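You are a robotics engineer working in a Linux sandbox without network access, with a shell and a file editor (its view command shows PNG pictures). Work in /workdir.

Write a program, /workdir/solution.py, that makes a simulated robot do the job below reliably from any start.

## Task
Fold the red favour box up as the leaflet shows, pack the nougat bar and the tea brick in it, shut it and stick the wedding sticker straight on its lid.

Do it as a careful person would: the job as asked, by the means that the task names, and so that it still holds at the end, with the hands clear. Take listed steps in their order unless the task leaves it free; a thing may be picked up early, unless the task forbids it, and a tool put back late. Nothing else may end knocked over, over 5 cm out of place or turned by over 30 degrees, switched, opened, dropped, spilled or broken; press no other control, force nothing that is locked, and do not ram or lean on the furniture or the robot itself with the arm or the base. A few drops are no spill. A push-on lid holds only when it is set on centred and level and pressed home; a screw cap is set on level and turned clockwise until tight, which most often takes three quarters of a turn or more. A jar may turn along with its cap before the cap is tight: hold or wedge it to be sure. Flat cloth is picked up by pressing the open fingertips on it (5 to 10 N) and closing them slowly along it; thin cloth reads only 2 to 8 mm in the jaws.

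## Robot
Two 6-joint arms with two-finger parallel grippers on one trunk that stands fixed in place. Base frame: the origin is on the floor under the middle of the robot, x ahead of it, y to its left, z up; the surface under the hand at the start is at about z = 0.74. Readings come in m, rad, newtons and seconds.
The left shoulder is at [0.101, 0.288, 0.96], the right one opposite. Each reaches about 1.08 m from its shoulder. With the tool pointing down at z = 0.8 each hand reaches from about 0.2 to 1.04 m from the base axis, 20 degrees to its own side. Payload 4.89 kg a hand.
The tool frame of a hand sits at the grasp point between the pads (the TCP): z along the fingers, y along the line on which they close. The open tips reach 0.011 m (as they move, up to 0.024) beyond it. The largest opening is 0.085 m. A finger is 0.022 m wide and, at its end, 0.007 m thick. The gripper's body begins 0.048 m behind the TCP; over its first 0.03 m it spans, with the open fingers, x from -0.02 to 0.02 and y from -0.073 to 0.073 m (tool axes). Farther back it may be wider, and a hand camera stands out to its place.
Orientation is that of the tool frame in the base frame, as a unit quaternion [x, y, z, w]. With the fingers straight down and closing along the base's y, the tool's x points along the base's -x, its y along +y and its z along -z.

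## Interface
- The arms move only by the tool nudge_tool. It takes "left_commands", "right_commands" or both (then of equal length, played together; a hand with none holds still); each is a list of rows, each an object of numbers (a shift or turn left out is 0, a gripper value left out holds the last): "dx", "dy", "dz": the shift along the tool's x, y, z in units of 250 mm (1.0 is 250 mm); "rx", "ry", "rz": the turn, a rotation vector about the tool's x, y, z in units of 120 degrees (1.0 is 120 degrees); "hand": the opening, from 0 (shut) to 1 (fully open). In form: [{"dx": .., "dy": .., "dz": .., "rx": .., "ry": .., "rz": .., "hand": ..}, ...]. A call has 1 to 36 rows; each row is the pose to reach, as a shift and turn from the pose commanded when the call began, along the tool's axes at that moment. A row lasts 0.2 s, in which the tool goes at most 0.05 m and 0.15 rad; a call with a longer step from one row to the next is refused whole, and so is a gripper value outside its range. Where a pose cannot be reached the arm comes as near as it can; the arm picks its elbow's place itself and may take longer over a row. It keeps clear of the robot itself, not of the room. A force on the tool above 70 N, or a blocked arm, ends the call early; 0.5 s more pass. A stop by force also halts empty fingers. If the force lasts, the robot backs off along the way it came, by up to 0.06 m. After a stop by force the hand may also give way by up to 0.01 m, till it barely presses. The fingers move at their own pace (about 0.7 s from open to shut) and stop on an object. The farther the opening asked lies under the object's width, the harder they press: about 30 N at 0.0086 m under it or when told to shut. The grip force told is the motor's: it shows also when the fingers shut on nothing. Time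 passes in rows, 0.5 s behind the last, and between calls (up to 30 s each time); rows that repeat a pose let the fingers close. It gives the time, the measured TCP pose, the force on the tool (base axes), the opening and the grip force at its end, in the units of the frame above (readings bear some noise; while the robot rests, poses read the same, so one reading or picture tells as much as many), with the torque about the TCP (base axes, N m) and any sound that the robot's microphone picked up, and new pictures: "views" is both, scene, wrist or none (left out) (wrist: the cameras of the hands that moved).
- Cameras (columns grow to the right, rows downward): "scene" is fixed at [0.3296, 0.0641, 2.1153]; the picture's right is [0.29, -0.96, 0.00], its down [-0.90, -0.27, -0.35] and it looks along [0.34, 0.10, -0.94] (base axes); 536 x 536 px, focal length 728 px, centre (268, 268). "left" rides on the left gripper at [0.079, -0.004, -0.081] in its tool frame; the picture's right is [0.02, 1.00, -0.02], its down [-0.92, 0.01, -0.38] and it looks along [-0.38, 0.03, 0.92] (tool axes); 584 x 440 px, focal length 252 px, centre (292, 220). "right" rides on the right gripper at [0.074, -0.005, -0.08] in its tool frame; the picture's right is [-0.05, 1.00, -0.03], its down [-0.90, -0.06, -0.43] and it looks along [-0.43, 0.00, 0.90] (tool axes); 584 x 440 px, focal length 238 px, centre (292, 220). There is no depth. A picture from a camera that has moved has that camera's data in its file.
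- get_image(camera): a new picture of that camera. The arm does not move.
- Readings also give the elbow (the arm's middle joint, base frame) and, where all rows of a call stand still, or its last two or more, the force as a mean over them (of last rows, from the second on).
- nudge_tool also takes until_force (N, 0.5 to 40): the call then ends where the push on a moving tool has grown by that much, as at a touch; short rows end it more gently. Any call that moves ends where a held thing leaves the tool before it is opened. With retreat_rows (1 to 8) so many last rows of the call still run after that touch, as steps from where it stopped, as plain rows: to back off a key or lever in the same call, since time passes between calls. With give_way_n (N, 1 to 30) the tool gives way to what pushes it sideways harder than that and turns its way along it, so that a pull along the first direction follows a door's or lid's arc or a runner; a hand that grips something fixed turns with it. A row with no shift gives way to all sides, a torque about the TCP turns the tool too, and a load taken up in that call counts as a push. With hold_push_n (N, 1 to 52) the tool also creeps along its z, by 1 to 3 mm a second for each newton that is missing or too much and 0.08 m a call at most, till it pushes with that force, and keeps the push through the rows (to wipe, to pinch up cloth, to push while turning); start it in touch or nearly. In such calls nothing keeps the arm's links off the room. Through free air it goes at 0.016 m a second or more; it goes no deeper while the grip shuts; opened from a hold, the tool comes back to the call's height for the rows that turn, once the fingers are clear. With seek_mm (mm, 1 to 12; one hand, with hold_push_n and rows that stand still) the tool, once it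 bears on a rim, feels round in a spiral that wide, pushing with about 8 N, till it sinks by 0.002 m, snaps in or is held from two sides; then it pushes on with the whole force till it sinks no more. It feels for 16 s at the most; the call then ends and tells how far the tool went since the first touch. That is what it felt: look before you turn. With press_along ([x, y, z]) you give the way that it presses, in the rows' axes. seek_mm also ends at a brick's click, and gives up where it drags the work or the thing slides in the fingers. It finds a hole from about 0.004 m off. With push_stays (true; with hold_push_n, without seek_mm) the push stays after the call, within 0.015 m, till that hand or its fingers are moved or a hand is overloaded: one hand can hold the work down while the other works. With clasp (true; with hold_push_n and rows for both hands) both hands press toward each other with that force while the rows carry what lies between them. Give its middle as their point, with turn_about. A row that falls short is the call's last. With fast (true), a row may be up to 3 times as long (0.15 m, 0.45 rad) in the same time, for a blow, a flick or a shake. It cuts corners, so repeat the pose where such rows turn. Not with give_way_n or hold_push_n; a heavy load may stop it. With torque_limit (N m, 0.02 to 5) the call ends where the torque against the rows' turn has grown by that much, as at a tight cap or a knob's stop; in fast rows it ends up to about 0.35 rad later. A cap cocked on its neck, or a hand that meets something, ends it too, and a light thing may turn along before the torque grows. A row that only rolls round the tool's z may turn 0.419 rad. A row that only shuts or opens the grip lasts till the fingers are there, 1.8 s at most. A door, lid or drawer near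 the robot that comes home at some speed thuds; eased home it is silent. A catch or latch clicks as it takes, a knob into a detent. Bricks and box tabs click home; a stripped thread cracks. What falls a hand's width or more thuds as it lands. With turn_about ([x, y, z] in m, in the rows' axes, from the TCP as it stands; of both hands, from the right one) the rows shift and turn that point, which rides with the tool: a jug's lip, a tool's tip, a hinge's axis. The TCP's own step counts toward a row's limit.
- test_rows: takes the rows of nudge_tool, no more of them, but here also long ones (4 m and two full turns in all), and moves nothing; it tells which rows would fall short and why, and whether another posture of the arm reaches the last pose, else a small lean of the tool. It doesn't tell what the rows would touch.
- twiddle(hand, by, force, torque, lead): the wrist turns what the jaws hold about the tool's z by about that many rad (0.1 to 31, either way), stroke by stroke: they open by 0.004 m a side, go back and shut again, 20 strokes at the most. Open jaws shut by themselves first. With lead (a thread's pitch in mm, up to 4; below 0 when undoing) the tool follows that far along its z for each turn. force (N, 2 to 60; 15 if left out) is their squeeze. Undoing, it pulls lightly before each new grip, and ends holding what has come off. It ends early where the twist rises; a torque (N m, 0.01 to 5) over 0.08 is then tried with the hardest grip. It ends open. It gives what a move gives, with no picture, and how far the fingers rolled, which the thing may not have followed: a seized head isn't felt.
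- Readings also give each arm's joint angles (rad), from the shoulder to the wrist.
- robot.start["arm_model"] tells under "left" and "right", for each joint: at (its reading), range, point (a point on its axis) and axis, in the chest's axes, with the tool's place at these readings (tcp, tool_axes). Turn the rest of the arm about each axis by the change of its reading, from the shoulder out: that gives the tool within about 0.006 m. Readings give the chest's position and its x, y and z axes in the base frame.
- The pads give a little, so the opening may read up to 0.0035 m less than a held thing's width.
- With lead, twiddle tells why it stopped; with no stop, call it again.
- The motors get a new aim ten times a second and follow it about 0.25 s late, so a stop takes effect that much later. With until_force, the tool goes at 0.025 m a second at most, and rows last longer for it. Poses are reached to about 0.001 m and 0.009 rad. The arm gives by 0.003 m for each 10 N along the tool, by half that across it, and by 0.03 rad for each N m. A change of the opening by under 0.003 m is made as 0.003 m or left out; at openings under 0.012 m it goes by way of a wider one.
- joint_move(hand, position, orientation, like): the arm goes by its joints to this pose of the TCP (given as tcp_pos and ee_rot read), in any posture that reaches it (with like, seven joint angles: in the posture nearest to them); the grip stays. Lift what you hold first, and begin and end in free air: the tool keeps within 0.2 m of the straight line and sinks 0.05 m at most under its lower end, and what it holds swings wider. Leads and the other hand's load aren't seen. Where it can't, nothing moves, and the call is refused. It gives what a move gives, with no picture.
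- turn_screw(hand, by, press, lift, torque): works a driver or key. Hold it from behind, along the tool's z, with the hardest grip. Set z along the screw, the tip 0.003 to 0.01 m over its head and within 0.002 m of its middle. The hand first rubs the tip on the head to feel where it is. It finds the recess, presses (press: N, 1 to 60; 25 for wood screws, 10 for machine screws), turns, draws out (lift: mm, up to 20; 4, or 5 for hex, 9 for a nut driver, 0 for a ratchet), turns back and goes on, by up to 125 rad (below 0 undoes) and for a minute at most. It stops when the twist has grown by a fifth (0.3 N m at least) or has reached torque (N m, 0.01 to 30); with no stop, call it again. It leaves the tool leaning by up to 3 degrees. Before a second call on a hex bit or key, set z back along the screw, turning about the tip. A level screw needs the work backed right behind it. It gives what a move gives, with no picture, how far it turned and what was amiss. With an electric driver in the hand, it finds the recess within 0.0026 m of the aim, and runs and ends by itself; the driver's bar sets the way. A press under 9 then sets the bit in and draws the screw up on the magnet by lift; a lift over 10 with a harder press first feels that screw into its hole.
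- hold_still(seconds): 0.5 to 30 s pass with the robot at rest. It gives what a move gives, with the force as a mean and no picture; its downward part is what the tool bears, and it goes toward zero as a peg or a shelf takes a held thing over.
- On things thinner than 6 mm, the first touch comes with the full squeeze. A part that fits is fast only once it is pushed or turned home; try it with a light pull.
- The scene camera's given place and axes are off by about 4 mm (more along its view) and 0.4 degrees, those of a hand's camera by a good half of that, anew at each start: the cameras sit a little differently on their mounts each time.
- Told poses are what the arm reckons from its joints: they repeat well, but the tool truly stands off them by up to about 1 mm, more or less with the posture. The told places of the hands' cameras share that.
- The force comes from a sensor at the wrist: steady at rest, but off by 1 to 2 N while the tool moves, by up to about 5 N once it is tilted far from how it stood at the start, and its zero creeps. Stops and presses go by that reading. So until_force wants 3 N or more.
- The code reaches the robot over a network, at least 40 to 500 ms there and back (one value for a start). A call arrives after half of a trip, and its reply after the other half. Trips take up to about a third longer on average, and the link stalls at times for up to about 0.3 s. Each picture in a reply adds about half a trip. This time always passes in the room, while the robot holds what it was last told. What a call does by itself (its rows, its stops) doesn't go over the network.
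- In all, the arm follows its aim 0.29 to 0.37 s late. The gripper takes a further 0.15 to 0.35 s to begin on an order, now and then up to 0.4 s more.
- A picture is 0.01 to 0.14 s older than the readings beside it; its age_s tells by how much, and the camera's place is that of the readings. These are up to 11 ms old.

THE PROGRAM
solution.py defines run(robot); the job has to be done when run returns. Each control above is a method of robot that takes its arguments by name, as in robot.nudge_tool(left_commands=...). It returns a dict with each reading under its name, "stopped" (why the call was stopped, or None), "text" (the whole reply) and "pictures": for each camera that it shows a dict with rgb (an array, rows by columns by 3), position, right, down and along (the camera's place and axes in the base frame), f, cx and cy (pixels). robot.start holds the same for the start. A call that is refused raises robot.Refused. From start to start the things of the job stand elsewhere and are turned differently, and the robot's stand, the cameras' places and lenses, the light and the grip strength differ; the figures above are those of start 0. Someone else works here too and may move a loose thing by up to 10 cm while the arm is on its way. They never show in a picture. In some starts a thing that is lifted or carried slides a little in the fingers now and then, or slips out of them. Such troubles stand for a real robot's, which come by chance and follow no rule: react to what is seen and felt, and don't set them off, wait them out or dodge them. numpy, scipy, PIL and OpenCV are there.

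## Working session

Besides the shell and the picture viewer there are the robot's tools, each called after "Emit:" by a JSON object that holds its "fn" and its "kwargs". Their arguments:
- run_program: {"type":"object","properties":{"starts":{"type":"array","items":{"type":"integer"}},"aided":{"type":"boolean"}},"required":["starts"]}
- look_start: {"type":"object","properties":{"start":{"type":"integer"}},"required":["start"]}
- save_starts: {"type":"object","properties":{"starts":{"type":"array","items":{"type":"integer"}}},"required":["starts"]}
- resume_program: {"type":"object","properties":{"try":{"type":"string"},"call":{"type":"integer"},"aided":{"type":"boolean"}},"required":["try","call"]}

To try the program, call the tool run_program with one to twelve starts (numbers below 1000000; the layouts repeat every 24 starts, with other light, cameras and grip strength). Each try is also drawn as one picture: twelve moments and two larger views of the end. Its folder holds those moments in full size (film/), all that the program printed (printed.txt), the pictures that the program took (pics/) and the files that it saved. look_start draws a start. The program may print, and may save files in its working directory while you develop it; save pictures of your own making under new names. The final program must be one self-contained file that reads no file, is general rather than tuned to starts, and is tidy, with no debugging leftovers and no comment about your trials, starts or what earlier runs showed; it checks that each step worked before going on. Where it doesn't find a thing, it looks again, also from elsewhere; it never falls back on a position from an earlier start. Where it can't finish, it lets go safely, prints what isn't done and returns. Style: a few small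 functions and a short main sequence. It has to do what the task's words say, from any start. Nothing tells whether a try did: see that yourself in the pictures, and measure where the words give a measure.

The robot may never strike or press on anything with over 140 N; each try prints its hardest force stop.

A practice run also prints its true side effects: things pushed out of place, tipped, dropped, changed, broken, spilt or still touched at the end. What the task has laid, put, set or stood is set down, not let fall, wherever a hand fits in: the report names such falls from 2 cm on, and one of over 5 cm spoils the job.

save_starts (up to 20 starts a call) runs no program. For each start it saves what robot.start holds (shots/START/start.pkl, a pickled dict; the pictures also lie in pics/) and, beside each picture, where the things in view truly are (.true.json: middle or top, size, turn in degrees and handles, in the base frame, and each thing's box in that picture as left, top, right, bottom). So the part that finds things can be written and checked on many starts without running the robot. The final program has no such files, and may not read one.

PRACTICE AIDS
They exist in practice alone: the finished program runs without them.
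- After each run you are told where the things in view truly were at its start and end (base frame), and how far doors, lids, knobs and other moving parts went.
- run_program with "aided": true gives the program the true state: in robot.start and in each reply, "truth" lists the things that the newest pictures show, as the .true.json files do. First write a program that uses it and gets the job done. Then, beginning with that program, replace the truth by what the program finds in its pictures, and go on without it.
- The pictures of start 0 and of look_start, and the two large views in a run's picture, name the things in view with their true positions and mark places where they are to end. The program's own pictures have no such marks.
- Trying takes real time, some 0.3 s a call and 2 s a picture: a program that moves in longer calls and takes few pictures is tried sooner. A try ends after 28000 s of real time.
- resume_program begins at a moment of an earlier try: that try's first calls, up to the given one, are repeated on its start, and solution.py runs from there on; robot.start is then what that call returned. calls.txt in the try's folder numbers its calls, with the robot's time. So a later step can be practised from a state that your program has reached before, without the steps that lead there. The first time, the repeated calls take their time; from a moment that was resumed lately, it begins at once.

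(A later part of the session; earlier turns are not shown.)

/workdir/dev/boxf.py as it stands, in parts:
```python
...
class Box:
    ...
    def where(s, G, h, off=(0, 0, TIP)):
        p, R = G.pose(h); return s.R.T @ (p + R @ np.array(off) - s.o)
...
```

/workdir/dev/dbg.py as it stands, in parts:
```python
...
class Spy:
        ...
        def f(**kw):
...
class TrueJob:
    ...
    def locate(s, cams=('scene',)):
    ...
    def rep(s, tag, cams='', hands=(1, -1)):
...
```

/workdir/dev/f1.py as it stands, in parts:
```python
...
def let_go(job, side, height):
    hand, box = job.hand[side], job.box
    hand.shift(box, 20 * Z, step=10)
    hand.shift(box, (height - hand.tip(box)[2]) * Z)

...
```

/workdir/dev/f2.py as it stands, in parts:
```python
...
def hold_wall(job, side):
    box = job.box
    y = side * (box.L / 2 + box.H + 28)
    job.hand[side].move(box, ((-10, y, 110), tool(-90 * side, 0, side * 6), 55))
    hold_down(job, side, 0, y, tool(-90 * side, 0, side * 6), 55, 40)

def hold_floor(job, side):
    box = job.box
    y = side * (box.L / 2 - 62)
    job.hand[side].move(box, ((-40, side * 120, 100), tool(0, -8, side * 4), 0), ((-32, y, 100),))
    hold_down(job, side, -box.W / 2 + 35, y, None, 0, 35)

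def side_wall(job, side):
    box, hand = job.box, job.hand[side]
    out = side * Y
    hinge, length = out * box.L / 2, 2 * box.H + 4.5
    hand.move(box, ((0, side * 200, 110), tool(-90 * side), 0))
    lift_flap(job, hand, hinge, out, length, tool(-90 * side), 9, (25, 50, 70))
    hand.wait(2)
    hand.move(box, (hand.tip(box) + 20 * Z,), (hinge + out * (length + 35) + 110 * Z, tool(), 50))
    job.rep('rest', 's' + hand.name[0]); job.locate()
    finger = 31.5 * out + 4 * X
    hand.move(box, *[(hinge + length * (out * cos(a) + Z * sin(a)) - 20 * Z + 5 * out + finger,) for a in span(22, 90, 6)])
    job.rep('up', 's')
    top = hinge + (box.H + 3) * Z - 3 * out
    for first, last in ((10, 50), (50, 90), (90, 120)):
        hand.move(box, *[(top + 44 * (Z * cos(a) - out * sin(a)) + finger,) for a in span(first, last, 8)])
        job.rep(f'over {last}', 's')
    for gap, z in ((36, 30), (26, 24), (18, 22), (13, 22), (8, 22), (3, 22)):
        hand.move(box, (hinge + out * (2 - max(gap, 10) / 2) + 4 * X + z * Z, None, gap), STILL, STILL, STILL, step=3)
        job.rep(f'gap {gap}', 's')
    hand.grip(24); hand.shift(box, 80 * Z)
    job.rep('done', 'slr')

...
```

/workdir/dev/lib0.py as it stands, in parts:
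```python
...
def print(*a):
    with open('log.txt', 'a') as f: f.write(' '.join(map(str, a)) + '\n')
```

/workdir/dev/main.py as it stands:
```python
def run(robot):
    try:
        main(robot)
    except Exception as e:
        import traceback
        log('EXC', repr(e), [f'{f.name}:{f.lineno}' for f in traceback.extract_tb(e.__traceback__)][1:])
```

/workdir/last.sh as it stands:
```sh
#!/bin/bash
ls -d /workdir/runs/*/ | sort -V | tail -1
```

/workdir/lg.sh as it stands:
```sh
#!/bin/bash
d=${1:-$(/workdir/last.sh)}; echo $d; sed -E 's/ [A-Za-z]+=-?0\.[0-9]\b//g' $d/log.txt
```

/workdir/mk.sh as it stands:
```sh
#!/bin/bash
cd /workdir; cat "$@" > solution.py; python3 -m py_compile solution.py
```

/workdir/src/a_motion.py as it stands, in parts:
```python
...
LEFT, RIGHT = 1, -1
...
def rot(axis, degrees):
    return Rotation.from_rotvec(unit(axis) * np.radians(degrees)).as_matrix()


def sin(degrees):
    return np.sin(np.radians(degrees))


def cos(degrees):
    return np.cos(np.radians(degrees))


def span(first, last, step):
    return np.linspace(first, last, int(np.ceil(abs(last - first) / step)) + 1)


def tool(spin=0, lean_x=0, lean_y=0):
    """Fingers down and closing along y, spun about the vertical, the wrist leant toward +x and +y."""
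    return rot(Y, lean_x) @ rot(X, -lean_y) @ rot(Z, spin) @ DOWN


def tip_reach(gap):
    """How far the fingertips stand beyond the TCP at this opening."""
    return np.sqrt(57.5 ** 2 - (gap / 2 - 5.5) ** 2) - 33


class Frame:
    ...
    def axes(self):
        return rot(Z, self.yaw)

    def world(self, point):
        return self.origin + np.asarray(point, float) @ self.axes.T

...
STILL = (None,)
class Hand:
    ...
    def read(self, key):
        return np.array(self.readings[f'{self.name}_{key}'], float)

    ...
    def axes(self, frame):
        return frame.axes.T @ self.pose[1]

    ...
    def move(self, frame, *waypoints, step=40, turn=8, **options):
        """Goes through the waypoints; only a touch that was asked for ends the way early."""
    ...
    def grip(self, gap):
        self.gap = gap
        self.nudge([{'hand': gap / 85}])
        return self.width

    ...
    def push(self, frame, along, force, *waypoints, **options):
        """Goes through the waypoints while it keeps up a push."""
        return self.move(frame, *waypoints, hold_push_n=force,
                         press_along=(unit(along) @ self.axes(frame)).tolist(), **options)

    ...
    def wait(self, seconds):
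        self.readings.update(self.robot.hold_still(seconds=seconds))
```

View /workdir/v/m.png

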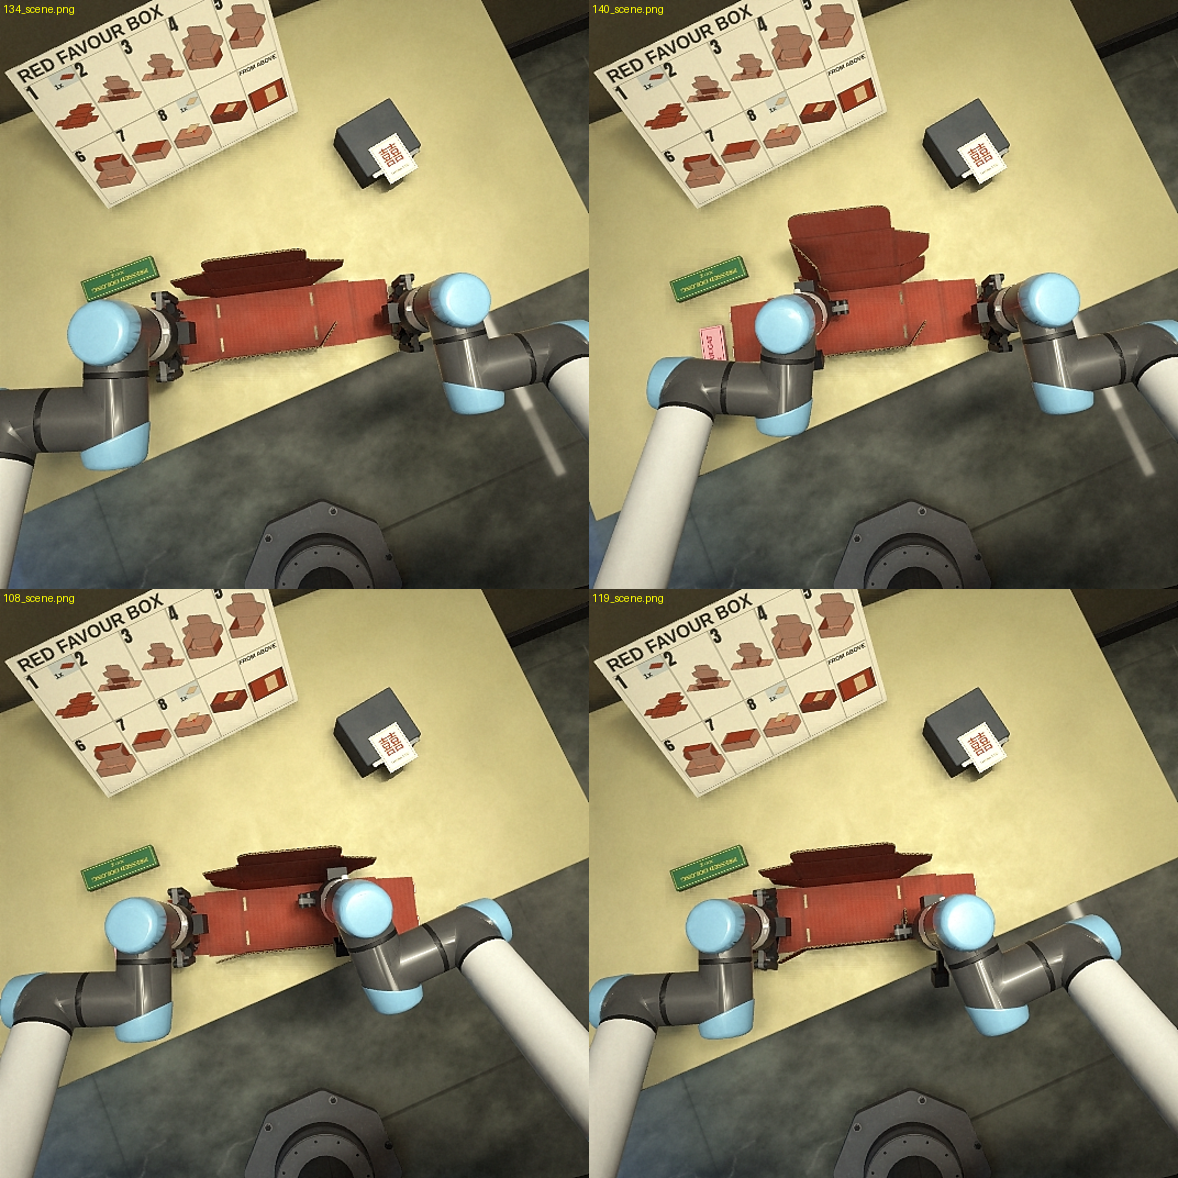

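```bash
cd /workdir && cat > src/b_box.py <<'E'


FRONT, BACK = -1, 1
SIDES = ENDS = (1, -1)
CARD = 3.0


class Box(Frame):
    """The carton: where it lies, its length, width and height, and how far each flap is folded."""

    def __init__(self, origin, yaw, size, folds=()):
        super().__init__(origin, yaw)
        self.L, self.W, self.H = size
        self.folds = dict(folds)

    def flaps(self):
        """Each flap as it lies flat: name, parent, a point of its crease, outward, along, outline."""
        L, W, H = self.L, self.W, self.H

        def both(*half):
            return [*half, *[(out, -along) for out, along in half[::-1]]]

        wall, lid, tuck, ear, wing = L / 2 - 3, L / 2 - 10.4, L / 2 - 16, .45 * W, H - 9
        yield 'floor', None, -W / 2 * X, X, Y, both((0, L / 2), (W, L / 2))
        yield ('wall', FRONT), 'floor', -W / 2 * X, -X, Y, both((0, wall), (H, wall), (H, 11), (H - 8, 8), (H - 11, 2))
        yield ('wall', BACK), 'floor', W / 2 * X, X, Y, both((0, wall), (H + 1, wall))
        yield 'lid', ('wall', BACK), (W / 2 + H + 1) * X, X, Y, both((0, lid), (W - 3, lid))
        yield 'tuck', 'lid', (1.5 * W + H - 2) * X, X, Y, both((0, tuck), (H - 27, tuck), (H - 13, tuck - 6), (H - 7, tuck - 20))
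        for side in SIDES:
            out = side * Y
            for end in ENDS:
                yield (('ear', end, side), ('wall', end), end * W / 2 * X + (L / 2 - 3.5) * out, out, end * X,
                       [(0, 3.5), (ear, 3.5), (ear, H - 17), (25, H - 3), (0, H - 3)])
            yield ('outer', side), 'floor', L / 2 * out, out, X, both((0, W / 2 + 1), (H, W / 2 + 1))
            yield ('rim', side), ('outer', side), (L / 2 + H) * out, out, X, both((0, W / 2 - 3), (6.9, W / 2 - 3))
            yield ('inner', side), ('rim', side), (L / 2 + H + 6.9) * out, out, X, both((0, W / 2 - 3), (H - 2.5, W / 2 - 6))
            yield (('wing', side), 'lid', (W / 2 + H + 1) * X + lid * out, out, X,
                   np.array([(0, .01), (.26, .05), (.52, .165), (.75, .3), (.92, .43), (1, .57), (1, .72), (0, .88)]) * (wing, W - 3))

    def panels(self):
        """Each flap as it now stands: a point of its crease, its axes (outward, along, inner face), its outline."""
        moves, panels = {None: (np.eye(3), CARD / 2 * Z)}, {}
        for name, parent, crease, outward, along, outline in self.flaps():
            turn, shift = moves[parent]
            place, turn = turn @ crease + shift, turn @ rot(np.cross(outward, Z), self.folds.get(name, 0))
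            moves[name] = turn, place - turn @ crease
            panels[name] = place, np.array([outward, along, Z]) @ turn.T, np.array(outline, float)
        return panels
E
cat > dev/col.py <<'E'
# offline clearance checker
import functools, json, glob
from matplotlib.path import Path
@functools.lru_cache(None)
def cloud(gap):
    P=[]; lab=[]; sh=tip_reach(0)-tip_reach(gap)
    def ring(b,x0,x1,y0,y1,name,full=False):
        xs,ys=span(x0,x1,3),span(y0,y1,3)
        for x in xs:
            for y in ys:
                if full or x in(xs[0],xs[-1]) or y in(ys[0],ys[-1]): P.append((x,y,-b)); lab.append(name)
    for b in span(0,105,2.5):
        o=np.interp(b,[0,3,7,20,37,47,53],[4,6.5,9,12,21,29,31])+gap/2 if b<=53 else np.interp(b,[53,88-sh*1.5,95-sh,105],[31+gap/2,64+gap*.11,67+gap*.07,45])
        w=np.interp(b,[0,20,40,55,60,105],[11,11,13.5,13.5,19.5,20])
        i=gap/2 if b<=38 else (min(gap/2+4,np.interp(b,[45,75],[gap/2+4,4])) if b<72-sh else 0)
        for s in(1,-1): ring(b,-w,w,s*i,s*o,('tip' if b<8 else 'pad' if b<=25 else 'knuckle' if b<56 else 'link')+'+-'[s<0],b==0 or abs(b-73+sh)<2)
    for b in span(105-sh,320,5):
        r=np.interp(b+sh,[105,125],[25,39])
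        for a in span(0,360,7): P.append((r*cos(a),39*sin(a),-b)); lab.append('wrist')
    for b in span(105,135,3): ring(b-sh,65,100,-25,20,'camera',b==105)
    for b in span(135,160,5): ring(b-sh,35,75,-8,8,'bracket')
    for b in span(132,172,4): ring(b-sh,-68,-35,-18,18,'plug',b==132)
    return np.array(P),np.array(lab)
def poly_dist(Q,O):
    A,B=O,np.roll(O,-1,0); d=B-A
    t=np.clip(((Q[:,None]-A)*d).sum(-1)/(d*d).sum(-1),0,1)
    D=np.linalg.norm(Q[:,None]-A-t[...,None]*d,axis=-1).min(1)
    return np.where(Path(O).contains_points(Q),0,D)
def clearance(box,tip,axes,gap,within=8):
    P,lab=cloud(round(gap)); P=P@axes.T+tip; out={}
    for n,(p,A,O) in box.panels().items():
        Q=(P-p)@A.T; m=(abs(Q[:,2])<25)&(Q[:,:2]>O.min(0)-within).all(1)&(Q[:,:2]<O.max(0)+within).all(1)
        if not m.any(): continue
        Q=Q[m]; e=poly_dist(Q[:,:2],O); d=np.hypot(e,np.maximum(abs(Q[:,2])-1.5,0)); k=d.argmin()
        if d[k]<within: out[n]=f'{d[k]:.0f} {lab[m][k]}' if d[k]>0 else f'HIT{(d==0).sum()} '+'/'.join(sorted(set(lab[m][d==0])))
    k=P[:,2].argmin()
    if P[k,2]<3: out['table']=f'{P[k,2]:.0f} {lab[k]}'
    return '; '.join(f"{n if isinstance(n,str) else n[0]+''.join('+-'[v<0] for v in n[1:])} {v}" for n,v in out.items())
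NAMES={'front wall':('wall',-1),'back wall':('wall',1),'lid':'lid','tuck flap':'tuck'}
for _n,_s in(('left',1),('right',-1)):
    NAMES.update({_n+' front ear':('ear',-1,_s),_n+' back ear':('ear',1,_s),_n+' outer wall':('outer',_s),_n+' wall top':('rim',_s),_n+' inner wall':('inner',_s),_n+' lid wing':('wing',_s)})
def load_pic(f):
    c=json.load(open(f[:-4]+'.json')); c['rgb']=cv2.imread(f)[...,::-1].copy(); return c
def proj(c,P):
    d=np.asarray(P)-np.array(c['position'])*1000; z=d@c['along']
    return np.stack([c['cx']+c['f']*(d@c['right'])/z,c['cy']+c['f']*(d@c['down'])/z],-1)
def draw(c,box,sc=2,pts=None):
    im=cv2.resize(c['rgb'][...,::-1],None,fx=sc,fy=sc,interpolation=cv2.INTER_CUBIC)
    if box:
      for n,(p,A,O) in box.panels().items():
        W=box.world(p+O@A[:2])
        if ((W-np.array(c['position'])*1000)@c['along']).min()>5: cv2.polylines(im,[(proj(c,W)*sc*16).astype(np.int32)],True,(255,255,0),1,cv2.LINE_AA,4)
    if pts is not None:
        for u in proj(c,pts)*sc: cv2.circle(im,(int(u[0]),int(u[1])),0,(0,255,0),-1)
    return im
E
python3 -c "import matplotlib; print(matplotlib.__version__)"; cat runs/029_start7/pics/086_scene.json; python3 -c "import scipy,cv2,numpy,sys;print(scipy.__version__,cv2.__version__,numpy.__version__,sys.version)"
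```

```text
{"position": [0.6828, -0.0417, 1.7647], "right": [-0.2191, -0.9757, 0.0], "down": [-0.9685, 0.2175, -0.1212], "along": [0.1182, -0.0265, -0.9926], "f": 486.9, "cx": 268.0, "cy": 268.0, "age_s": 0.089}1.16.1 4.12.0 2.3.5 3.13.15 (main, Aug  5 2026, 12:25:43) [GCC 15.3.0]Traceback (most recent call last):
  File "<string>", line 1, in <module>
    import matplotlib; print(matplotlib.__version__)
    ^^^^^^^^^^^^^^^^^
ModuleNotFoundError: No module named 'matplotlib'
```

```bash
cd /workdir && python3 - <<'E'
s=open('dev/col.py').read()
s=s.replace("from matplotlib.path import Path\n","")
s=s.replace("    return np.where(Path(O).contains_points(Q),0,D)","""    y=Q[:,1:2]; cross=((A[:,1]>y)!=(B[:,1]>y))&(Q[:,0:1]<A[:,0]+(y-A[:,1])*d[:,0]/(d[:,1]+1e-12))
    return np.where(cross.sum(1)%2==1,0,D)""")
open('dev/col.py','w').write(s)
E
cat > off.sh <<'E'
#!/bin/bash
# runs a python snippet (stdin) with the given sources loaded
cd /workdir; ( cat src/a_motion.py src/b_box.py dev/col.py "$@"; echo; echo 'np.set_printoptions(precision=1,suppress=True,linewidth=200)'; cat ) > /tmp/off_$$.py; python3 /tmp/off_$$.py; rm /tmp/off_$$.py
E
chmod +x off.sh; ./off.sh <<'E'
c=load_pic('runs/029_start7/pics/086_scene.png')
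l=load_pic('runs/029_start7/pics/087_left.png'); print(l['position'],l['right'])
r=load_pic('runs/029_start7/pics/102_right.png'); print(r['position'],r['right'])
import pickle
s=pickle.load(open('shots/7/start.pkl','rb'))
for n,pic,tip,ax,gap in(('left',l,(-3,191,2.7),tool(-90,0,6),55),('right',r,(-91,-35,49.4),tool(0,0,-10),0)):
    R=Rotation.from_quat(s[n+'_ee_rot']).as_matrix(); p=s['pictures'][n]
    off=(np.array(p['position'])-s[n+'_tcp_pos'])@R*1000; C=np.array([p['right'],p['down'],p['along']])@R
    R2=(np.linalg.inv(C)@np.array([pic['right'],pic['down'],pic['along']])).T
    t=np.array(pic['position'])*1000-R2@off+R2[:,2]*tip_reach(gap)
    yaw=Rotation.from_matrix(R2@ax.T).as_rotvec(degrees=True); print(yaw,t-rot(Z,yaw[2])@tip)
box=Box(t-rot(Z,yaw[2])@tip,yaw[2],(192,118,66.5),{('wall',1):84,('wall',-1):44,('ear',1,1):-14,('ear',1,-1):-14})
P=box.world(cloud(0)[0]@tool(0,0,-55).T+(108,-179,104.3))
a=draw(c,box,5)[700:1900,1300:2680]; b=draw(c,None,5,P)[700:1500,1300:2680]
cv2.imwrite('v/a.png',cv2.resize(np.vstack([a,b]),None,fx=.7,fy=.7,interpolation=cv2.INTER_AREA))
E
```

```text
[0.771, 0.208, 0.8423] [0.9977, -0.0673, 0.0083]
[0.558, -0.0985, 0.9053] [0.0687, 0.9714, 0.2273]
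[ 0.8 -0.5 -7. ] [739.  -68.8 743.8]
[ 0.2  0.  -7.2] [738.7 -68.2 745.7]
```

View /workdir/v/a.png

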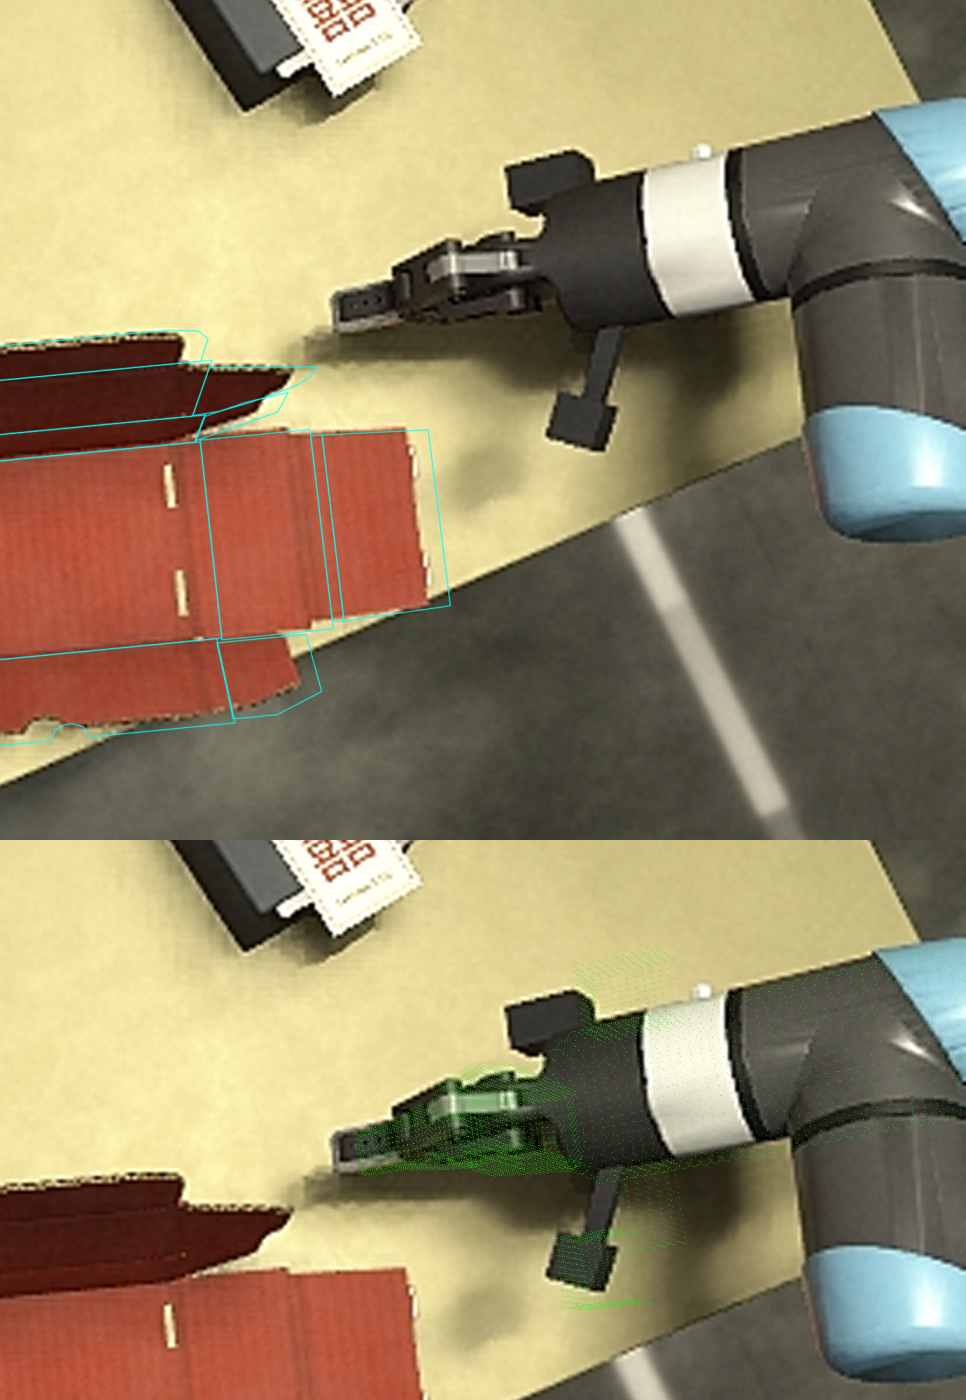

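```bash
cd /workdir && sed -i "s/for b in span(132,172,4): ring(b-sh,-68,-35,-18,18,'plug',b==132)/for b in span(96,138,4): ring(b-sh,-57,-30,-20,20,'plug',b==96)/; s/ring(b-sh,65,100,-25,20,'camera'/ring(b-sh,65,97,-25,20,'camera'/" dev/col.py && ./off.sh <<'E'
box=Box((0,0,0),0,(192,118,66.5),{('wall',1):84,('wall',-1):88,**{('ear',e,s):-14 for e in ENDS for s in SIDES}})
side=1
hinge = np.array([box.W / 2, side * (box.L / 2 - 3.5), 0])
def at(a, z=None):
    along, out = np.array([-sin(a), side * cos(a), 0]), np.array([cos(a), side * sin(a), 0])
    z = np.interp(a, [90, 160], [18, 8.5]) if z is None else z
    return (hinge + 36 * along + (1.5 + 11 * abs(cos(a)) + 7 * abs(sin(a))) * out + z * Z,
            tool(0, np.interp(a, [0, 40], [0, -10]), side * np.interp(a, [55, 105], [52, 5])), 0)
for a in range(-30,170,15):
    box.folds['ear',1,1]=max(a,-14)
    print(a,at(a)[0],clearance(box,*at(a),5))
E
```

```text
-30 [ 89.6 116.4  18. ] ear++ HIT9 knuckle-
-15 [ 81.8 123.7  18. ] ear++ HIT63 knuckle-/pad+/pad-/tip+/tip-
0 [ 71.5 128.5  18. ] ear++ HIT72 knuckle-/pad+/pad-/tip+/tip-
15 [ 63.1 130.9  18. ] ear++ HIT28 knuckle-/pad-/tip-
30 [ 53.6 130.9  18. ] ear++ 0 tip-
45 [ 43.6 128.   18. ] ear++ 2 tip-
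60 [ 34.4 121.8  18. ] ear++ 3 tip-
75 [ 27.1 112.5  18. ] ear++ 2 tip-
90 [ 23. 101.  18.] ear++ HIT9 knuckle-
105 [21.4 93.9 16. ] ear++ HIT34 knuckle-/pad-/tip-
120 [21.3 85.8 13.9] ear++ HIT16 knuckle-/pad-
135 [23.5 77.1 11.9] ear++ HIT3 knuckle-
150 [28.4 68.6  9.9] floor 5 tip+; lid 1 plug; ear++ 2 tip-; wing+ 1 plug
165 [36.2 61.3  8.5] floor 3 tip+; lid HIT52 plug; ear++ 2 tip-; wing+ HIT12 plug
```

```bash
cd /workdir && cat > dev/ears.py <<'E'
def back_ear_way(box, side):
    """Shut fingers that pass under the lid's wing, behind the ear, and sweep it round."""
    way = [(36, 62, 30, 0, 52), (36, 26, 14, 0, 52), (0, 28, 14, -3, 52), (-20, 26, 16, -6, 50), (-34, 16, 20, -8, 40),
           (-38, 4, 22, -10, 28), (-38, -12, 20, -12, 25), (-34, -23, 15, -14, 20), (-28, -30, 11, -15, 15)]
    return [((box.W / 2 + x, side * (box.L / 2 - 3.5 + y), z), tool(0, lean_x, side * lean_y), 0) for x, y, z, lean_x, lean_y in way]

def front_ear_pose(box, side, angle, gap=4.5, lift=0):
    wall, turn = rot(Y, -3), rot(Z, -side * angle)
    return (np.array([-box.W / 2, side * (box.L / 2 - 3.5), lift]) + wall @ turn @ [0, side * 38, box.H - 28], wall @ turn @ tool(90 * side, 0, side * 12), gap)
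E
./off.sh dev/ears.py <<'E'
def follow(box,name,way,a0,n=3):
    a=a0
    for p,q in zip(way,way[1:]):
        for t in np.arange(1,n+1)/n:
            tip=np.add(p[0],t*np.subtract(q[0],p[0])); ax=p[1]@Rotation.from_rotvec(Rotation.from_matrix(p[1].T@q[1]).as_rotvec()*t).as_matrix()
            key=name[0]+''.join('+-'[v<0] for v in name[1:])
            while True:
                box.folds[name]=a; c=clearance(box,tip,ax,p[2],7)
                if key+' HIT' not in c or a>179: break
                a+=2
            if t==1 or 'HIT' in c: print(a,tip,c)
for size,B in (((192,118,66.5),84),((180,107,58),90)):
  box=Box((0,0,0),0,size,{('wall',1):B,('wall',-1):87,**{('ear',e,s):-14 for e in ENDS for s in SIDES}})
  follow(box,('ear',1,1),back_ear_way(box,1),-14,2)
  box.folds['ear',1,1]=85
  print(clearance(box,*front_ear_pose(box,1,-12,40)))
  for a in (-10,45,90,120,140,148):
    box.folds['ear',-1,1]=a; print(a,clearance(box,*front_ear_pose(box,1,a)))
E
```

```text
-14 [ 95.  118.5  14. ] ear++ 3 knuckle-
30 [ 59.  120.5  14. ] ear++ 0 tip-
58 [ 39.  118.5  16. ] ear++ 1 tip-
78 [ 25.  108.5  20. ] ear++ 1 tip-
94 [21.  96.5 22. ] ear++ 0 tip-
122 [21.  80.5 20. ] ear++ 1 tip-
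140 [25.  69.5 15. ] ear++ 1 tip-
154 [31.  62.5 11. ] floor 4 tip+; ear++ 1 tip-; wing+ 6 plug

-10 ear-+ 0 tip-
45 ear-+ 0 pad-
90 ear-+ 0 tip-
120 ear-+ 0 tip+
140 wall- 5 knuckle-; ear-+ 0 tip+
148 wall- 0 knuckle-; ear-+ 0 tip+
-14 [ 89.5 112.5  14. ] 
28 [ 53.5 114.5  14. ] ear++ 1 tip-
56 [ 33.5 112.5  16. ] ear++ 0 tip-
76 [ 19.5 102.5  20. ] ear++ 0 tip-
96 [15.5 90.5 22. ] ear++ 1 tip-; wing+ HIT13 plug
110 [15.5 82.5 21. ] ear++ 0 tip-; wing+ HIT27 plug
124 [15.5 74.5 20. ] ear++ 1 tip-; wing+ HIT17 plug
134 [17.5 69.  17.5] ear++ 1 tip-; wing+ HIT27 plug
142 [19.5 63.5 15. ] lid 1 plug; ear++ 1 tip-; wing+ HIT25 plug
150 [22.5 60.  13. ] floor 6 tip+; lid HIT8 plug; ear++ 1 tip-; wing+ HIT45 plug
156 [25.5 56.5 11. ] floor 4 tip+; lid HIT24 plug; ear++ 1 tip-; wing+ HIT40 plug

-10 ear-+ 0 tip-
45 ear-+ 0 tip-
90 lid HIT20 plug; tuck 4 plug; ear-+ 0 tip-; wing+ HIT25 plug
120 lid HIT7 plug; tuck 5 plug; ear-+ 0 tip+
140 wall- 5 knuckle-; ear-+ 0 tip+
148 wall- 0 knuckle-; ear-+ 0 pad+
```

```bash
cd /workdir && cat > dev/ears.py <<'E'
def back_ear_way(box, side):
    """Shut fingers that pass under the lid's wing, behind the ear, and sweep it round."""
    way = [(36, 62, 30, 0, 52), (36, 26, 14, 0, 52), (0, 28, 14, -3, 52), (-20, 26, 16, -10, 50), (-34, 16, 20, -16, 42),
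           (-38, 4, 22, -20, 30), (-38, -12, 20, -20, 25), (-34, -23, 15, -21, 20), (-28, -30, 11, -23, 15)]
    return [((box.W / 2 + x, side * (box.L / 2 - 3.5 + y), z), tool(0, lean_x, side * lean_y), 0) for x, y, z, lean_x, lean_y in way]

def front_ear_pose(box, side, angle, gap=4.5, lift=0):
    turn = rot(Y, -3) @ rot(Z, -side * angle)
    return (np.array([-box.W / 2, side * (box.L / 2 - 3.5), lift]) + turn @ [0, side * (.45 * box.W - 13), box.H - 27], turn @ tool(90 * side), gap)
E
cat >> dev/col.py <<'E'
def follow(box,name,way,a0,n=3):
    a=a0
    for p,q in zip(way,way[1:]):
        for t in np.arange(1,n+1)/n:
            tip=np.add(p[0],t*np.subtract(q[0],p[0])); ax=p[1]@Rotation.from_rotvec(Rotation.from_matrix(p[1].T@q[1]).as_rotvec()*t).as_matrix()
            key=name if isinstance(name,str) else name[0]+''.join('+-'[v<0] for v in name[1:])
            while True:
                box.folds[name]=a; c=clearance(box,tip,ax,p[2]+t*(q[2]-p[2]),7)
                if key+' HIT' not in c or a>179: break
                a+=2
            if t==1 or 'HIT' in c: print(a,tip,c)
E
./off.sh dev/ears.py <<'E'
for size,B in (((180,107,58),90),):
  box=Box((0,0,0),0,size,{('wall',1):B,('wall',-1):87,**{('ear',e,s):-14 for e in ENDS for s in SIDES}})
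  follow(box,('ear',1,1),back_ear_way(box,1),-14,1)
  box.folds['ear',1,1]=85
  print(clearance(box,*front_ear_pose(box,1,-12,40)))
  for a in (90,120,140,146):
    box.folds['ear',-1,1]=a; print(a,clearance(box,*front_ear_pose(box,1,a)))
E
cat > dev/f3.py <<'E'
def back_ear(job, side):
    box, hand = job.box, job.hand[side]
    way = back_ear_way(box, side)
    hand.move(box, ((-50, side * (box.L / 2 + 40), 110), tool(0, -5, side * 25), 0), ((0, side * (box.L / 2 + 70), 60), way[0][1]), *way[:2])
    hand.move(box, *way[2:], *[STILL] * 20, step=6)
    job.rep('held', 's', [side])
    hand.move(box, *way[-2:3:-1], ((0, side * (box.L / 2 + 40), 50),), ((-30, side * (box.L / 2 + 40), 105), tool(0, -8, side * 8)), step=15)
    job.rep('rest', 's' + hand.name[0], [side])

def front_ear(job, side):
    box, hand = job.box, job.hand[side]
    at = lambda *a: front_ear_pose(box, side, *a)
    hand.move(box, at(-10, 44, 55), at(-10, 44))
    hand.grip(4.5)
    job.rep('fork', 's', [side])
    for a, b in ((-10, 45), (45, 100), (100, 145)):
        hand.move(box, *map(at, span(a, b, 8)))
        job.rep(f'to {b}', 's', [side])
    hand.wait(4)
    hand.move(box, *map(at, span(145, 85, 8)), at(85, 16), STILL, STILL, at(85, 16, 60))
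    job.rep('rest', 's' + hand.name[0], [side])

def main(robot):
    job = TrueJob(robot); box = job.box
    job.hand[RIGHT].shift(box, [-15, 0, 60])
    back_ear(job, RIGHT); front_ear(job, RIGHT)
    hold_wall(job, RIGHT); let_go(job, LEFT, 110); job.locate()
    back_ear(job, LEFT); front_ear(job, LEFT)
    hold_floor(job, LEFT); let_go(job, RIGHT, 110); job.locate()
    side_wall(job, RIGHT)
E
./mk.sh src/a_motion.py src/b_box.py dev/dbg.py dev/f1.py dev/f2.py dev/ears.py dev/f3.py dev/main.py; sed -n 76,82p runs/029_start7/calls.txt
```

```text
-14 [ 89.5 112.5  14. ] 
28 [ 53.5 114.5  14. ] ear++ 1 tip-
56 [ 33.5 112.5  16. ] ear++ 0 tip-
76 [ 19.5 102.5  20. ] ear++ 0 tip-
94 [15.5 90.5 22. ] ear++ 0 tip-
122 [15.5 74.5 20. ] ear++ 0 tip-
142 [19.5 63.5 15. ] floor 7 tip+; ear++ 1 tip-
154 [25.5 56.5 11. ] floor 3 tip+; ear++ 0 tip-

90 ear-+ 0 tip-
120 ear-+ 0 tip+
140 wall- HIT1 knuckle-; ear-+ 0 tip+
146 wall- HIT6 knuckle-/pad-; ear-+ 0 tip+
76 145.5 s get_image
77 148.0 s nudge_tool
78 148.1 s get_image
79 148.2 s get_image
80 148.2 s get_image
81 151.4 s nudge_tool
82 155.5 s nudge_tool
```

Emit:
{"fn": "resume_program", "kwargs": {"try": "029_start7", "call": 80, "aided": true}}

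```text
start 7: the program ran to its end; ended at 316 s after 106 calls; force stops 0; side effects: fav box is still touched; picture: runs/030_start7/film.png
truly, at the start (base frame, m): red favour box middle [0.735, -0.068, 0.747], turned -97.0 degrees; nougat bar middle [0.741, 0.25, 0.756], turned -3.0 degrees; red favour box inside top [0.739, -0.068, 0.749], turned -97.0 degrees; tea brick middle [0.901, 0.233, 0.756], turned 99.0 degrees; wedding sticker middle [0.998, -0.313, 0.82], turned -71.0 degrees; red favour box left inner wall middle [0.76, 0.134, 0.747], turned to 0.0 degrees (shut 90.0, open 0.0); red favour box right inner wall middle [0.709, -0.269, 0.747], turned to 0.0 degrees (shut 90.0, open 0.0); red favour box left front ear middle [0.659, 0.062, 0.747], turned to -0.0 degrees (shut 90.0, open 0.0); red favour box left wall top middle [0.755, 0.098, 0.747], turned to 0.0 degrees (shut 90.0, open 0.0); red favour box right wall top middle [0.714, -0.233, 0.747], turned to 0.0 degrees (shut 90.0, open 0.0); red favour box right front ear middle [0.629, -0.174, 0.747], turned to -0.0 degrees (shut 90.0, open 0.0); red favour box left outer wall middle [0.751, 0.061, 0.747], turned to -0.0 degrees (shut 90.0, open 0.0); red favour box right outer wall middle [0.718, -0.196, 0.747], turned to -0.0 degrees (shut 90.0, open 0.0); red favour box right back ear middle [0.81, -0.197, 0.747], turned to 0.0 degrees (shut 90.0, open 0.0); red favour box left back ear middle [0.84, 0.039, 0.747], turned to 0.0 degrees (shut 90.0, open 0.0); red favour box front wall middle [0.643, -0.056, 0.747], turned to 0.0 degrees (shut 90.0, open 0.0)
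truly, at the end (base frame, m): red favour box middle [0.742, -0.068, 0.747], turned -97.0 degrees; nougat bar middle [0.741, 0.25, 0.756], turned -3.0 degrees; red favour box inside top [0.746, -0.069, 0.749], turned -97.0 degrees; tea brick middle [0.901, 0.233, 0.756], turned 99.0 degrees; wedding sticker middle [0.998, -0.313, 0.82], turned -71.0 degrees; red favour box front wall middle [0.682, -0.061, 0.78], turned to 88.5 degrees (shut 90.0, open 0.0); red favour box left front ear middle [0.72, 0.031, 0.78], turned to 82.4 degrees (shut 90.0, open 0.0); red favour box right lid wing middle [0.806, -0.187, 0.871], turned to 1.4 degrees (shut 90.0, open 0.0); red favour box left back ear middle [0.792, 0.019, 0.783], turned to 89.1 degrees (shut 90.0, open 0.0); red favour box right back ear middle [0.768, -0.165, 0.783], turned to 89.6 degrees (shut 90.0, open 0.0); red favour box right front ear middle [0.696, -0.158, 0.78], turned to 83.7 degrees (shut 90.0, open 0.0); red favour box back wall middle [0.806, -0.077, 0.78], turned to 80.4 degrees (shut 90.0, open 0.0); red favour box left outer wall middle [0.758, 0.06, 0.747], turned to 0.1 degrees (shut 90.0, open 0.0); red favour box lid middle [0.821, -0.078, 0.87], turned to 0.6 degrees (shut 90.0, open 0.0); red favour box right outer wall middle [0.725, -0.197, 0.747], turned to 0.5 degrees (shut 90.0, open 0.0); red favour box left wall top middle [0.763, 0.097, 0.747], turned to -0.3 degrees (shut 90.0, open 0.0)
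truly, parts that move: red favour box left inner wall turns from 90 (shut) to 0 (open) degrees: 0 at the start, 0 to 1.9 on the way, 0.3 at the end; red favour box right inner wall turns from 90 (shut) to 0 (open) degrees: 0 at the start, 0 to 0.5 on the way, 0.3 at the end; red favour box left front ear turns from 90 (shut) to 0 (open) degrees: -0 at the start, -27.8 to 142.3 on the way, 82.4 at the end; red favour box left wall top turns from 90 (shut) to 0 (open) degrees: 0 at the start, -0.5 to 1.4 on the way, -0.3 at the end; red favour box right wall top turns from 90 (shut) to 0 (open) degrees: 0 at the start, -0.4 to 0.5 on the way, 0.1 at the end; red favour box right front ear turns from 90 (shut) to 0 (open) degrees: -0 at the start, -27.8 to 144.8 on the way, 83.7 at the end; red favour box left outer wall turns from 90 (shut) to 0 (open) degrees: -0 at the start, -3.5 to 0.4 on the way, 0.1 at the end; red favour box right outer wall turns from 90 (shut) to 0 (open) degrees: -0 at the start, -0.3 to 0.7 on the way, 0.5 at the end
```

```bash
cd /workdir && ./lg.sh
```

```text
/workdir/runs/030_start7/
LWH 192.0 118.0 67.42030040187325
#9 held r:31,-62,10.7 f0,-1,1 g0 B=84 F=88 Lbe=-14 Lfe=-12 Rbe=157 Rfe=-12 box=-3,0,0/-1/0
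#12 rest r:-30,-136,105.0 f1,-1,1 g0 Rbe=91
#15 fork r:-69,-132,37.2 f-3,-1,1 g3 Rfe=-10 box=-1,0,0/0/0
#17 to 45 r:-33,-120,41.8 f-3,1,-0 g3 Rfe=45 box=0,0,2/0/1
#19 to 100 r:-21,-86,42.4 f-2,1,-1 g3 Rfe=99 box=1,0,3/0/0
#21 to 145 r:-38,-60,41.8 f1,0,-1 g3 B=79 F=86 Li=2 Lo=-4 Rfe=145 box=1,0,4/0/0
#25 rest r:-21,-96,102.9 f-1,-1,0 g16 Lo=-0 Rfe=84 box=1,0,0/0/0
#39 held l:31,62,11.2 f-1,0,2 g0 B=86 Lbe=154 box=-1,0,0/0/0
#42 rest l:-30,136,104.6 f-1,0,0 g0 Lbe=89 Li=0
#45 fork l:-67,132,37.1 f-2,-1,0 g4 F=88 Lfe=-9
#47 to 45 l:-33,121,42.1 f-2,-1,-1 g3 Lfe=44 box=-1,0,2/0/1
#49 to 100 l:-22,86,42.8 f-2,1,-1 g4 Lfe=99
#51 to 145 l:-38,60,41.4 f-1,1,-1 g4 B=80 F=86 Lfe=142 box=-1,0,2/0/0
#55 rest l:-21,96,102.0 f-0,1,-0 g16 Lfe=82 box=0,0,0/0/0
#71 edge r:0,-246,0.3 f-1,-2,1 g0 
#73 pre r:1,-246,-0.1 f-1,-8,4 g0 
#74 arc r:0,-229,57.5 f-0,-1,0 g0 
#75 arc r:1,-186,98.7 f-0,-1,0 g0 
#76 arc r:1,-147,119.3 f0,-1,0 g0 
#80 rest l:-24,33,3.8 f-3,1,35 g0 r:1,-270,110.5 f-0,-1,1 g50 
#83 up l:-24,33,3.8 f-3,1,35 g0 r:4,-134,119.6 f-0,-1,1 g50 
#85 over 50 l:-24,33,3.8 f-3,1,35 g0 r:3,-90,98.8 f0,-1,1 g50 
#87 over 90 l:-24,33,3.8 f-3,1,35 g0 r:4,-80,70.6 f-0,-1,1 g50 
#89 over 120 l:-24,33,3.8 f-3,1,35 g0 r:5,-87,48.7 f-0,-1,0 g50 
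#91 gap 36 l:-24,33,3.8 f-3,1,35 g0 r:4,-80,30.2 f1,-1,2 g35 
#93 gap 26 l:-24,33,3.8 f-3,1,35 g0 r:6,-85,25.6 f7,-1,5 g26 F=90
#95 gap 18 l:-24,33,3.8 f-4,1,35 g0 r:5,-89,23.5 f9,-1,7 g18 box=-1,0,0/0/0
#97 gap 13 l:-24,33,3.8 f-5,2,36 g0 r:4,-91,21.4 f9,-2,6 g13 
#99 gap 8 l:-24,33,3.8 f-5,1,36 g0 r:4,-93,21.7 f8,-2,4 g8 Rfe=86
#101 gap 3 l:-24,33,3.8 f-5,2,36 g0 r:4,-93,21.8 f8,-2,4 g3 Rfe=88
#106 done l:-24,33,3.8 f-4,1,35 g0 r:2,-92,99.7 f-1,-1,-0 g24 Rfe=84
```

```bash
cd /workdir && cat > dev/t.py <<'E'
def main(robot):
    job = TrueJob(robot, 66.5); box = job.box; side = RIGHT; hand = job.hand[side]
    out = side * Y
    hinge, length = out * box.L / 2, 2 * box.H + 4.5
    ray = lambda a: out * cos(a) + Z * sin(a)
    hand.push(box, -ray(5), 10, *[STILL] * 6, push_stays=True)
    job.rep('pre', '', [side])
    centre = hand.tip(box) - length * out
    for first, last, st in ((0, 2, .4), (2, 6, .8), (6, 14, 1.5), (14, 26, 2), (26, 45, 3), (45, 65, 4)):
        hand.push(box, -ray((first + last) / 2), 10, *[(centre + length * ray(a),) for a in span(first, last, st)[1:]], push_stays=True)
        job.rep(f'arc {last}', 'r', [side])
    hand.wait(2)
    hand.move(box, (hand.tip(box) + 20 * Z,), (hinge + out * (length + 35) + 130 * Z, tool(), 50))
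    job.rep('rest', 's' + hand.name[0]); job.locate()
    finger = 31.5 * out + 4 * X
    hand.move(box, (hinge + out * (length + 5) + 30 * Z + finger,), *[(hinge + length * ray(a) - 20 * Z + 5 * out + finger,) for a in span(22, 90, 6)])
    job.rep('up', 's')
    top = hinge + (box.H + 3) * Z - 3 * out
    for first, last in ((10, 50), (50, 90), (90, 120)):
        hand.move(box, *[(top + 44 * (Z * cos(a) - out * sin(a)) + finger,) for a in span(first, last, 8)])
        job.rep(f'over {last}', 'sr')
    for gap, z in ((36, 30), (26, 24), (18, 22), (13, 22), (8, 22), (3, 22)):
        hand.move(box, (hinge + out * (2 - max(gap, 10) / 2) + 4 * X + z * Z, None, gap), STILL, STILL, STILL, step=3)
        job.rep(f'gap {gap}', 'sr')
    hand.grip(24); hand.shift(box, 80 * Z)
    job.rep('done', 'slr')
E
cat > mkt.sh <<'E'
#!/bin/bash
cd /workdir; ./mk.sh src/a_motion.py src/b_box.py dev/dbg.py dev/f1.py dev/f2.py dev/ears.py dev/f3.py "$@" dev/t.py dev/main.py
E
chmod +x mkt.sh; ./mkt.sh; ./off.sh <<'E'
box=Box((0,0,0),0,(192,118,66.5),{('wall',1):84,('wall',-1):88,**{('ear',e,s):90 for e in ENDS for s in SIDES},('outer',-1):90,('rim',-1):90,('inner',-1):90})
for x in (4,14):
  print(clearance(box,(x,-93,22),tool(),10))
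E
```

```text
ear+- 3 knuckle+; ear-- 3 tip+; outer- 0 knuckle-; rim- 5 knuckle+; inner- HIT148 knuckle+/pad+/tip+
lid HIT20 plug; ear+- 3 tip+; outer- 0 knuckle-; rim- 5 knuckle+; inner- HIT148 knuckle+/pad+/tip+; wing- HIT40 plug
```

Emit:
{"fn": "resume_program", "kwargs": {"try": "030_start7", "call": 153, "aided": true}}

```text
start 7: the program ran to its end; ended at 326 s after 56 calls; force stops 0; side effects: fav box is still touched; picture: runs/031_start7/film.png
truly, at the start (base frame, m): red favour box middle [0.735, -0.068, 0.747], turned -97.0 degrees; nougat bar middle [0.741, 0.25, 0.756], turned -3.0 degrees; red favour box inside top [0.739, -0.068, 0.749], turned -97.0 degrees; tea brick middle [0.901, 0.233, 0.756], turned 99.0 degrees; wedding sticker middle [0.998, -0.313, 0.82], turned -71.0 degrees; red favour box left inner wall middle [0.76, 0.134, 0.747], turned to 0.0 degrees (shut 90.0, open 0.0); red favour box right inner wall middle [0.709, -0.269, 0.747], turned to 0.0 degrees (shut 90.0, open 0.0); red favour box left front ear middle [0.659, 0.062, 0.747], turned to -0.0 degrees (shut 90.0, open 0.0); red favour box left wall top middle [0.755, 0.098, 0.747], turned to 0.0 degrees (shut 90.0, open 0.0); red favour box right wall top middle [0.714, -0.233, 0.747], turned to 0.0 degrees (shut 90.0, open 0.0); red favour box right front ear middle [0.629, -0.174, 0.747], turned to -0.0 degrees (shut 90.0, open 0.0); red favour box left outer wall middle [0.751, 0.061, 0.747], turned to -0.0 degrees (shut 90.0, open 0.0); red favour box right outer wall middle [0.718, -0.196, 0.747], turned to -0.0 degrees (shut 90.0, open 0.0); red favour box right back ear middle [0.81, -0.197, 0.747], turned to 0.0 degrees (shut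 90.0, open 0.0); red favour box left back ear middle [0.84, 0.039, 0.747], turned to 0.0 degrees (shut 90.0, open 0.0); red favour box front wall middle [0.643, -0.056, 0.747], turned to 0.0 degrees (shut 90.0, open 0.0)
truly, at the end (base frame, m): red favour box middle [0.742, -0.068, 0.747], turned -97.0 degrees; nougat bar middle [0.741, 0.25, 0.756], turned -3.0 degrees; red favour box inside top [0.746, -0.069, 0.749], turned -97.0 degrees; tea brick middle [0.901, 0.233, 0.756], turned 99.0 degrees; wedding sticker middle [0.998, -0.313, 0.82], turned -71.0 degrees; red favour box front wall middle [0.682, -0.06, 0.78], turned to 88.5 degrees (shut 90.0, open 0.0); red favour box left front ear middle [0.72, 0.031, 0.78], turned to 82.4 degrees (shut 90.0, open 0.0); red favour box right lid wing middle [0.806, -0.187, 0.871], turned to 1.4 degrees (shut 90.0, open 0.0); red favour box left back ear middle [0.792, 0.019, 0.783], turned to 89.1 degrees (shut 90.0, open 0.0); red favour box right back ear middle [0.768, -0.165, 0.783], turned to 89.5 degrees (shut 90.0, open 0.0); red favour box right front ear middle [0.695, -0.158, 0.78], turned to 83.7 degrees (shut 90.0, open 0.0); red favour box back wall middle [0.806, -0.077, 0.78], turned to 80.2 degrees (shut 90.0, open 0.0); red favour box left outer wall middle [0.759, 0.06, 0.747], turned to 0.1 degrees (shut 90.0, open 0.0); red favour box lid middle [0.821, -0.079, 0.87], turned to 0.6 degrees (shut 90.0, open 0.0); red favour box right outer wall middle [0.725, -0.197, 0.747], turned to 0.0 degrees (shut 90.0, open 0.0); red favour box left wall top middle [0.763, 0.097, 0.747], turned to -0.3 degrees (shut 90.0, open 0.0)
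truly, parts that move: red favour box left inner wall turns from 90 (shut) to 0 (open) degrees: 0 at the start, 0 to 1.9 on the way, 0.3 at the end; red favour box right inner wall turns from 90 (shut) to 0 (open) degrees: 0 at the start, -1.7 to 14.8 on the way, -1.6 at the end; red favour box left front ear turns from 90 (shut) to 0 (open) degrees: -0 at the start, -12.5 to 142.3 on the way, 82.4 at the end; red favour box left wall top turns from 90 (shut) to 0 (open) degrees: 0 at the start, -0.5 to 1.4 on the way, -0.3 at the end; red favour box right wall top turns from 90 (shut) to 0 (open) degrees: 0 at the start, -0.4 to 22.1 on the way, 4 at the end; red favour box right front ear turns from 90 (shut) to 0 (open) degrees: -0 at the start, -12.5 to 144.8 on the way, 83.7 at the end; red favour box left outer wall turns from 90 (shut) to 0 (open) degrees: -0 at the start, -3.5 to 0.4 on the way, 0.1 at the end; red favour box right outer wall turns from 90 (shut) to 0 (open) degrees: -0 at the start, -0.3 to 7.6 on the way, 0 at the end
```

```bash
cd /workdir && ./lg.sh
```

```text
/workdir/runs/031_start7/
#5 pre r:-1,-246,-0.2 f-1,-9,4 g0 
#7 arc 2 r:-1,-246,2.7 f0,-8,0 g0 B=80 F=86 Lbe=89 Lfe=82 Rbe=91 Rfe=84 box=0,0,0/0/0
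#9 arc 6 r:-1,-244,15.6 f0,-8,0 g0 Ri=6 Rt=6
#11 arc 14 r:-1,-239,33.0 f-1,-8,1 g0 Ri=13 Ro=2 Rt=13
#13 arc 26 r:-1,-226,57.8 f-1,-4,2 g0 Ri=15 Ro=8 Rt=22
#15 arc 45 r:-0,-189,86.9 f-1,-1,0 g0 Ri=-2 Ro=0 Rt=4
#17 arc 65 r:-1,-155,109.0 f0,-2,0 g0 
#21 rest l:-23,33,3.9 f-3,1,36 g0 r:1,-268,130.3 f-0,-1,1 g50 
#24 up l:-24,33,3.9 f-3,1,35 g0 r:4,-134,117.8 f-0,-2,0 g50 
#27 over 50 l:-24,33,3.9 f-3,1,35 g0 r:4,-90,97.3 f0,-1,1 g50 
#30 over 90 l:-24,33,3.9 f-3,1,35 g0 r:3,-81,70.1 f-0,-1,1 g50 
#33 over 120 l:-24,33,3.9 f-3,1,35 g0 r:5,-86,47.3 f-1,-1,0 g50 
#36 gap 36 l:-24,33,3.9 f-3,1,35 g0 r:4,-80,30.5 f1,-1,2 g35 Rfe=85
#39 gap 26 l:-24,33,3.9 f-3,1,35 g0 r:6,-85,26.2 f5,-1,5 g27 F=90
#42 gap 18 l:-24,33,3.9 f-4,1,35 g0 r:5,-89,23.4 f8,-2,6 g18 
#45 gap 13 l:-24,33,3.9 f-5,2,36 g0 r:4,-92,21.1 f9,-2,6 g13 box=-1,0,0/0/0
#48 gap 8 l:-24,33,3.9 f-5,2,35 g0 r:4,-92,21.4 f7,-1,5 g9 
#51 gap 3 l:-24,33,3.9 f-5,2,36 g0 r:4,-94,21.4 f8,-1,4 g3 Rfe=88
#56 done l:-24,33,3.9 f-5,2,35 g0 r:1,-93,99.9 f0,-1,-1 g24 Rfe=84
```

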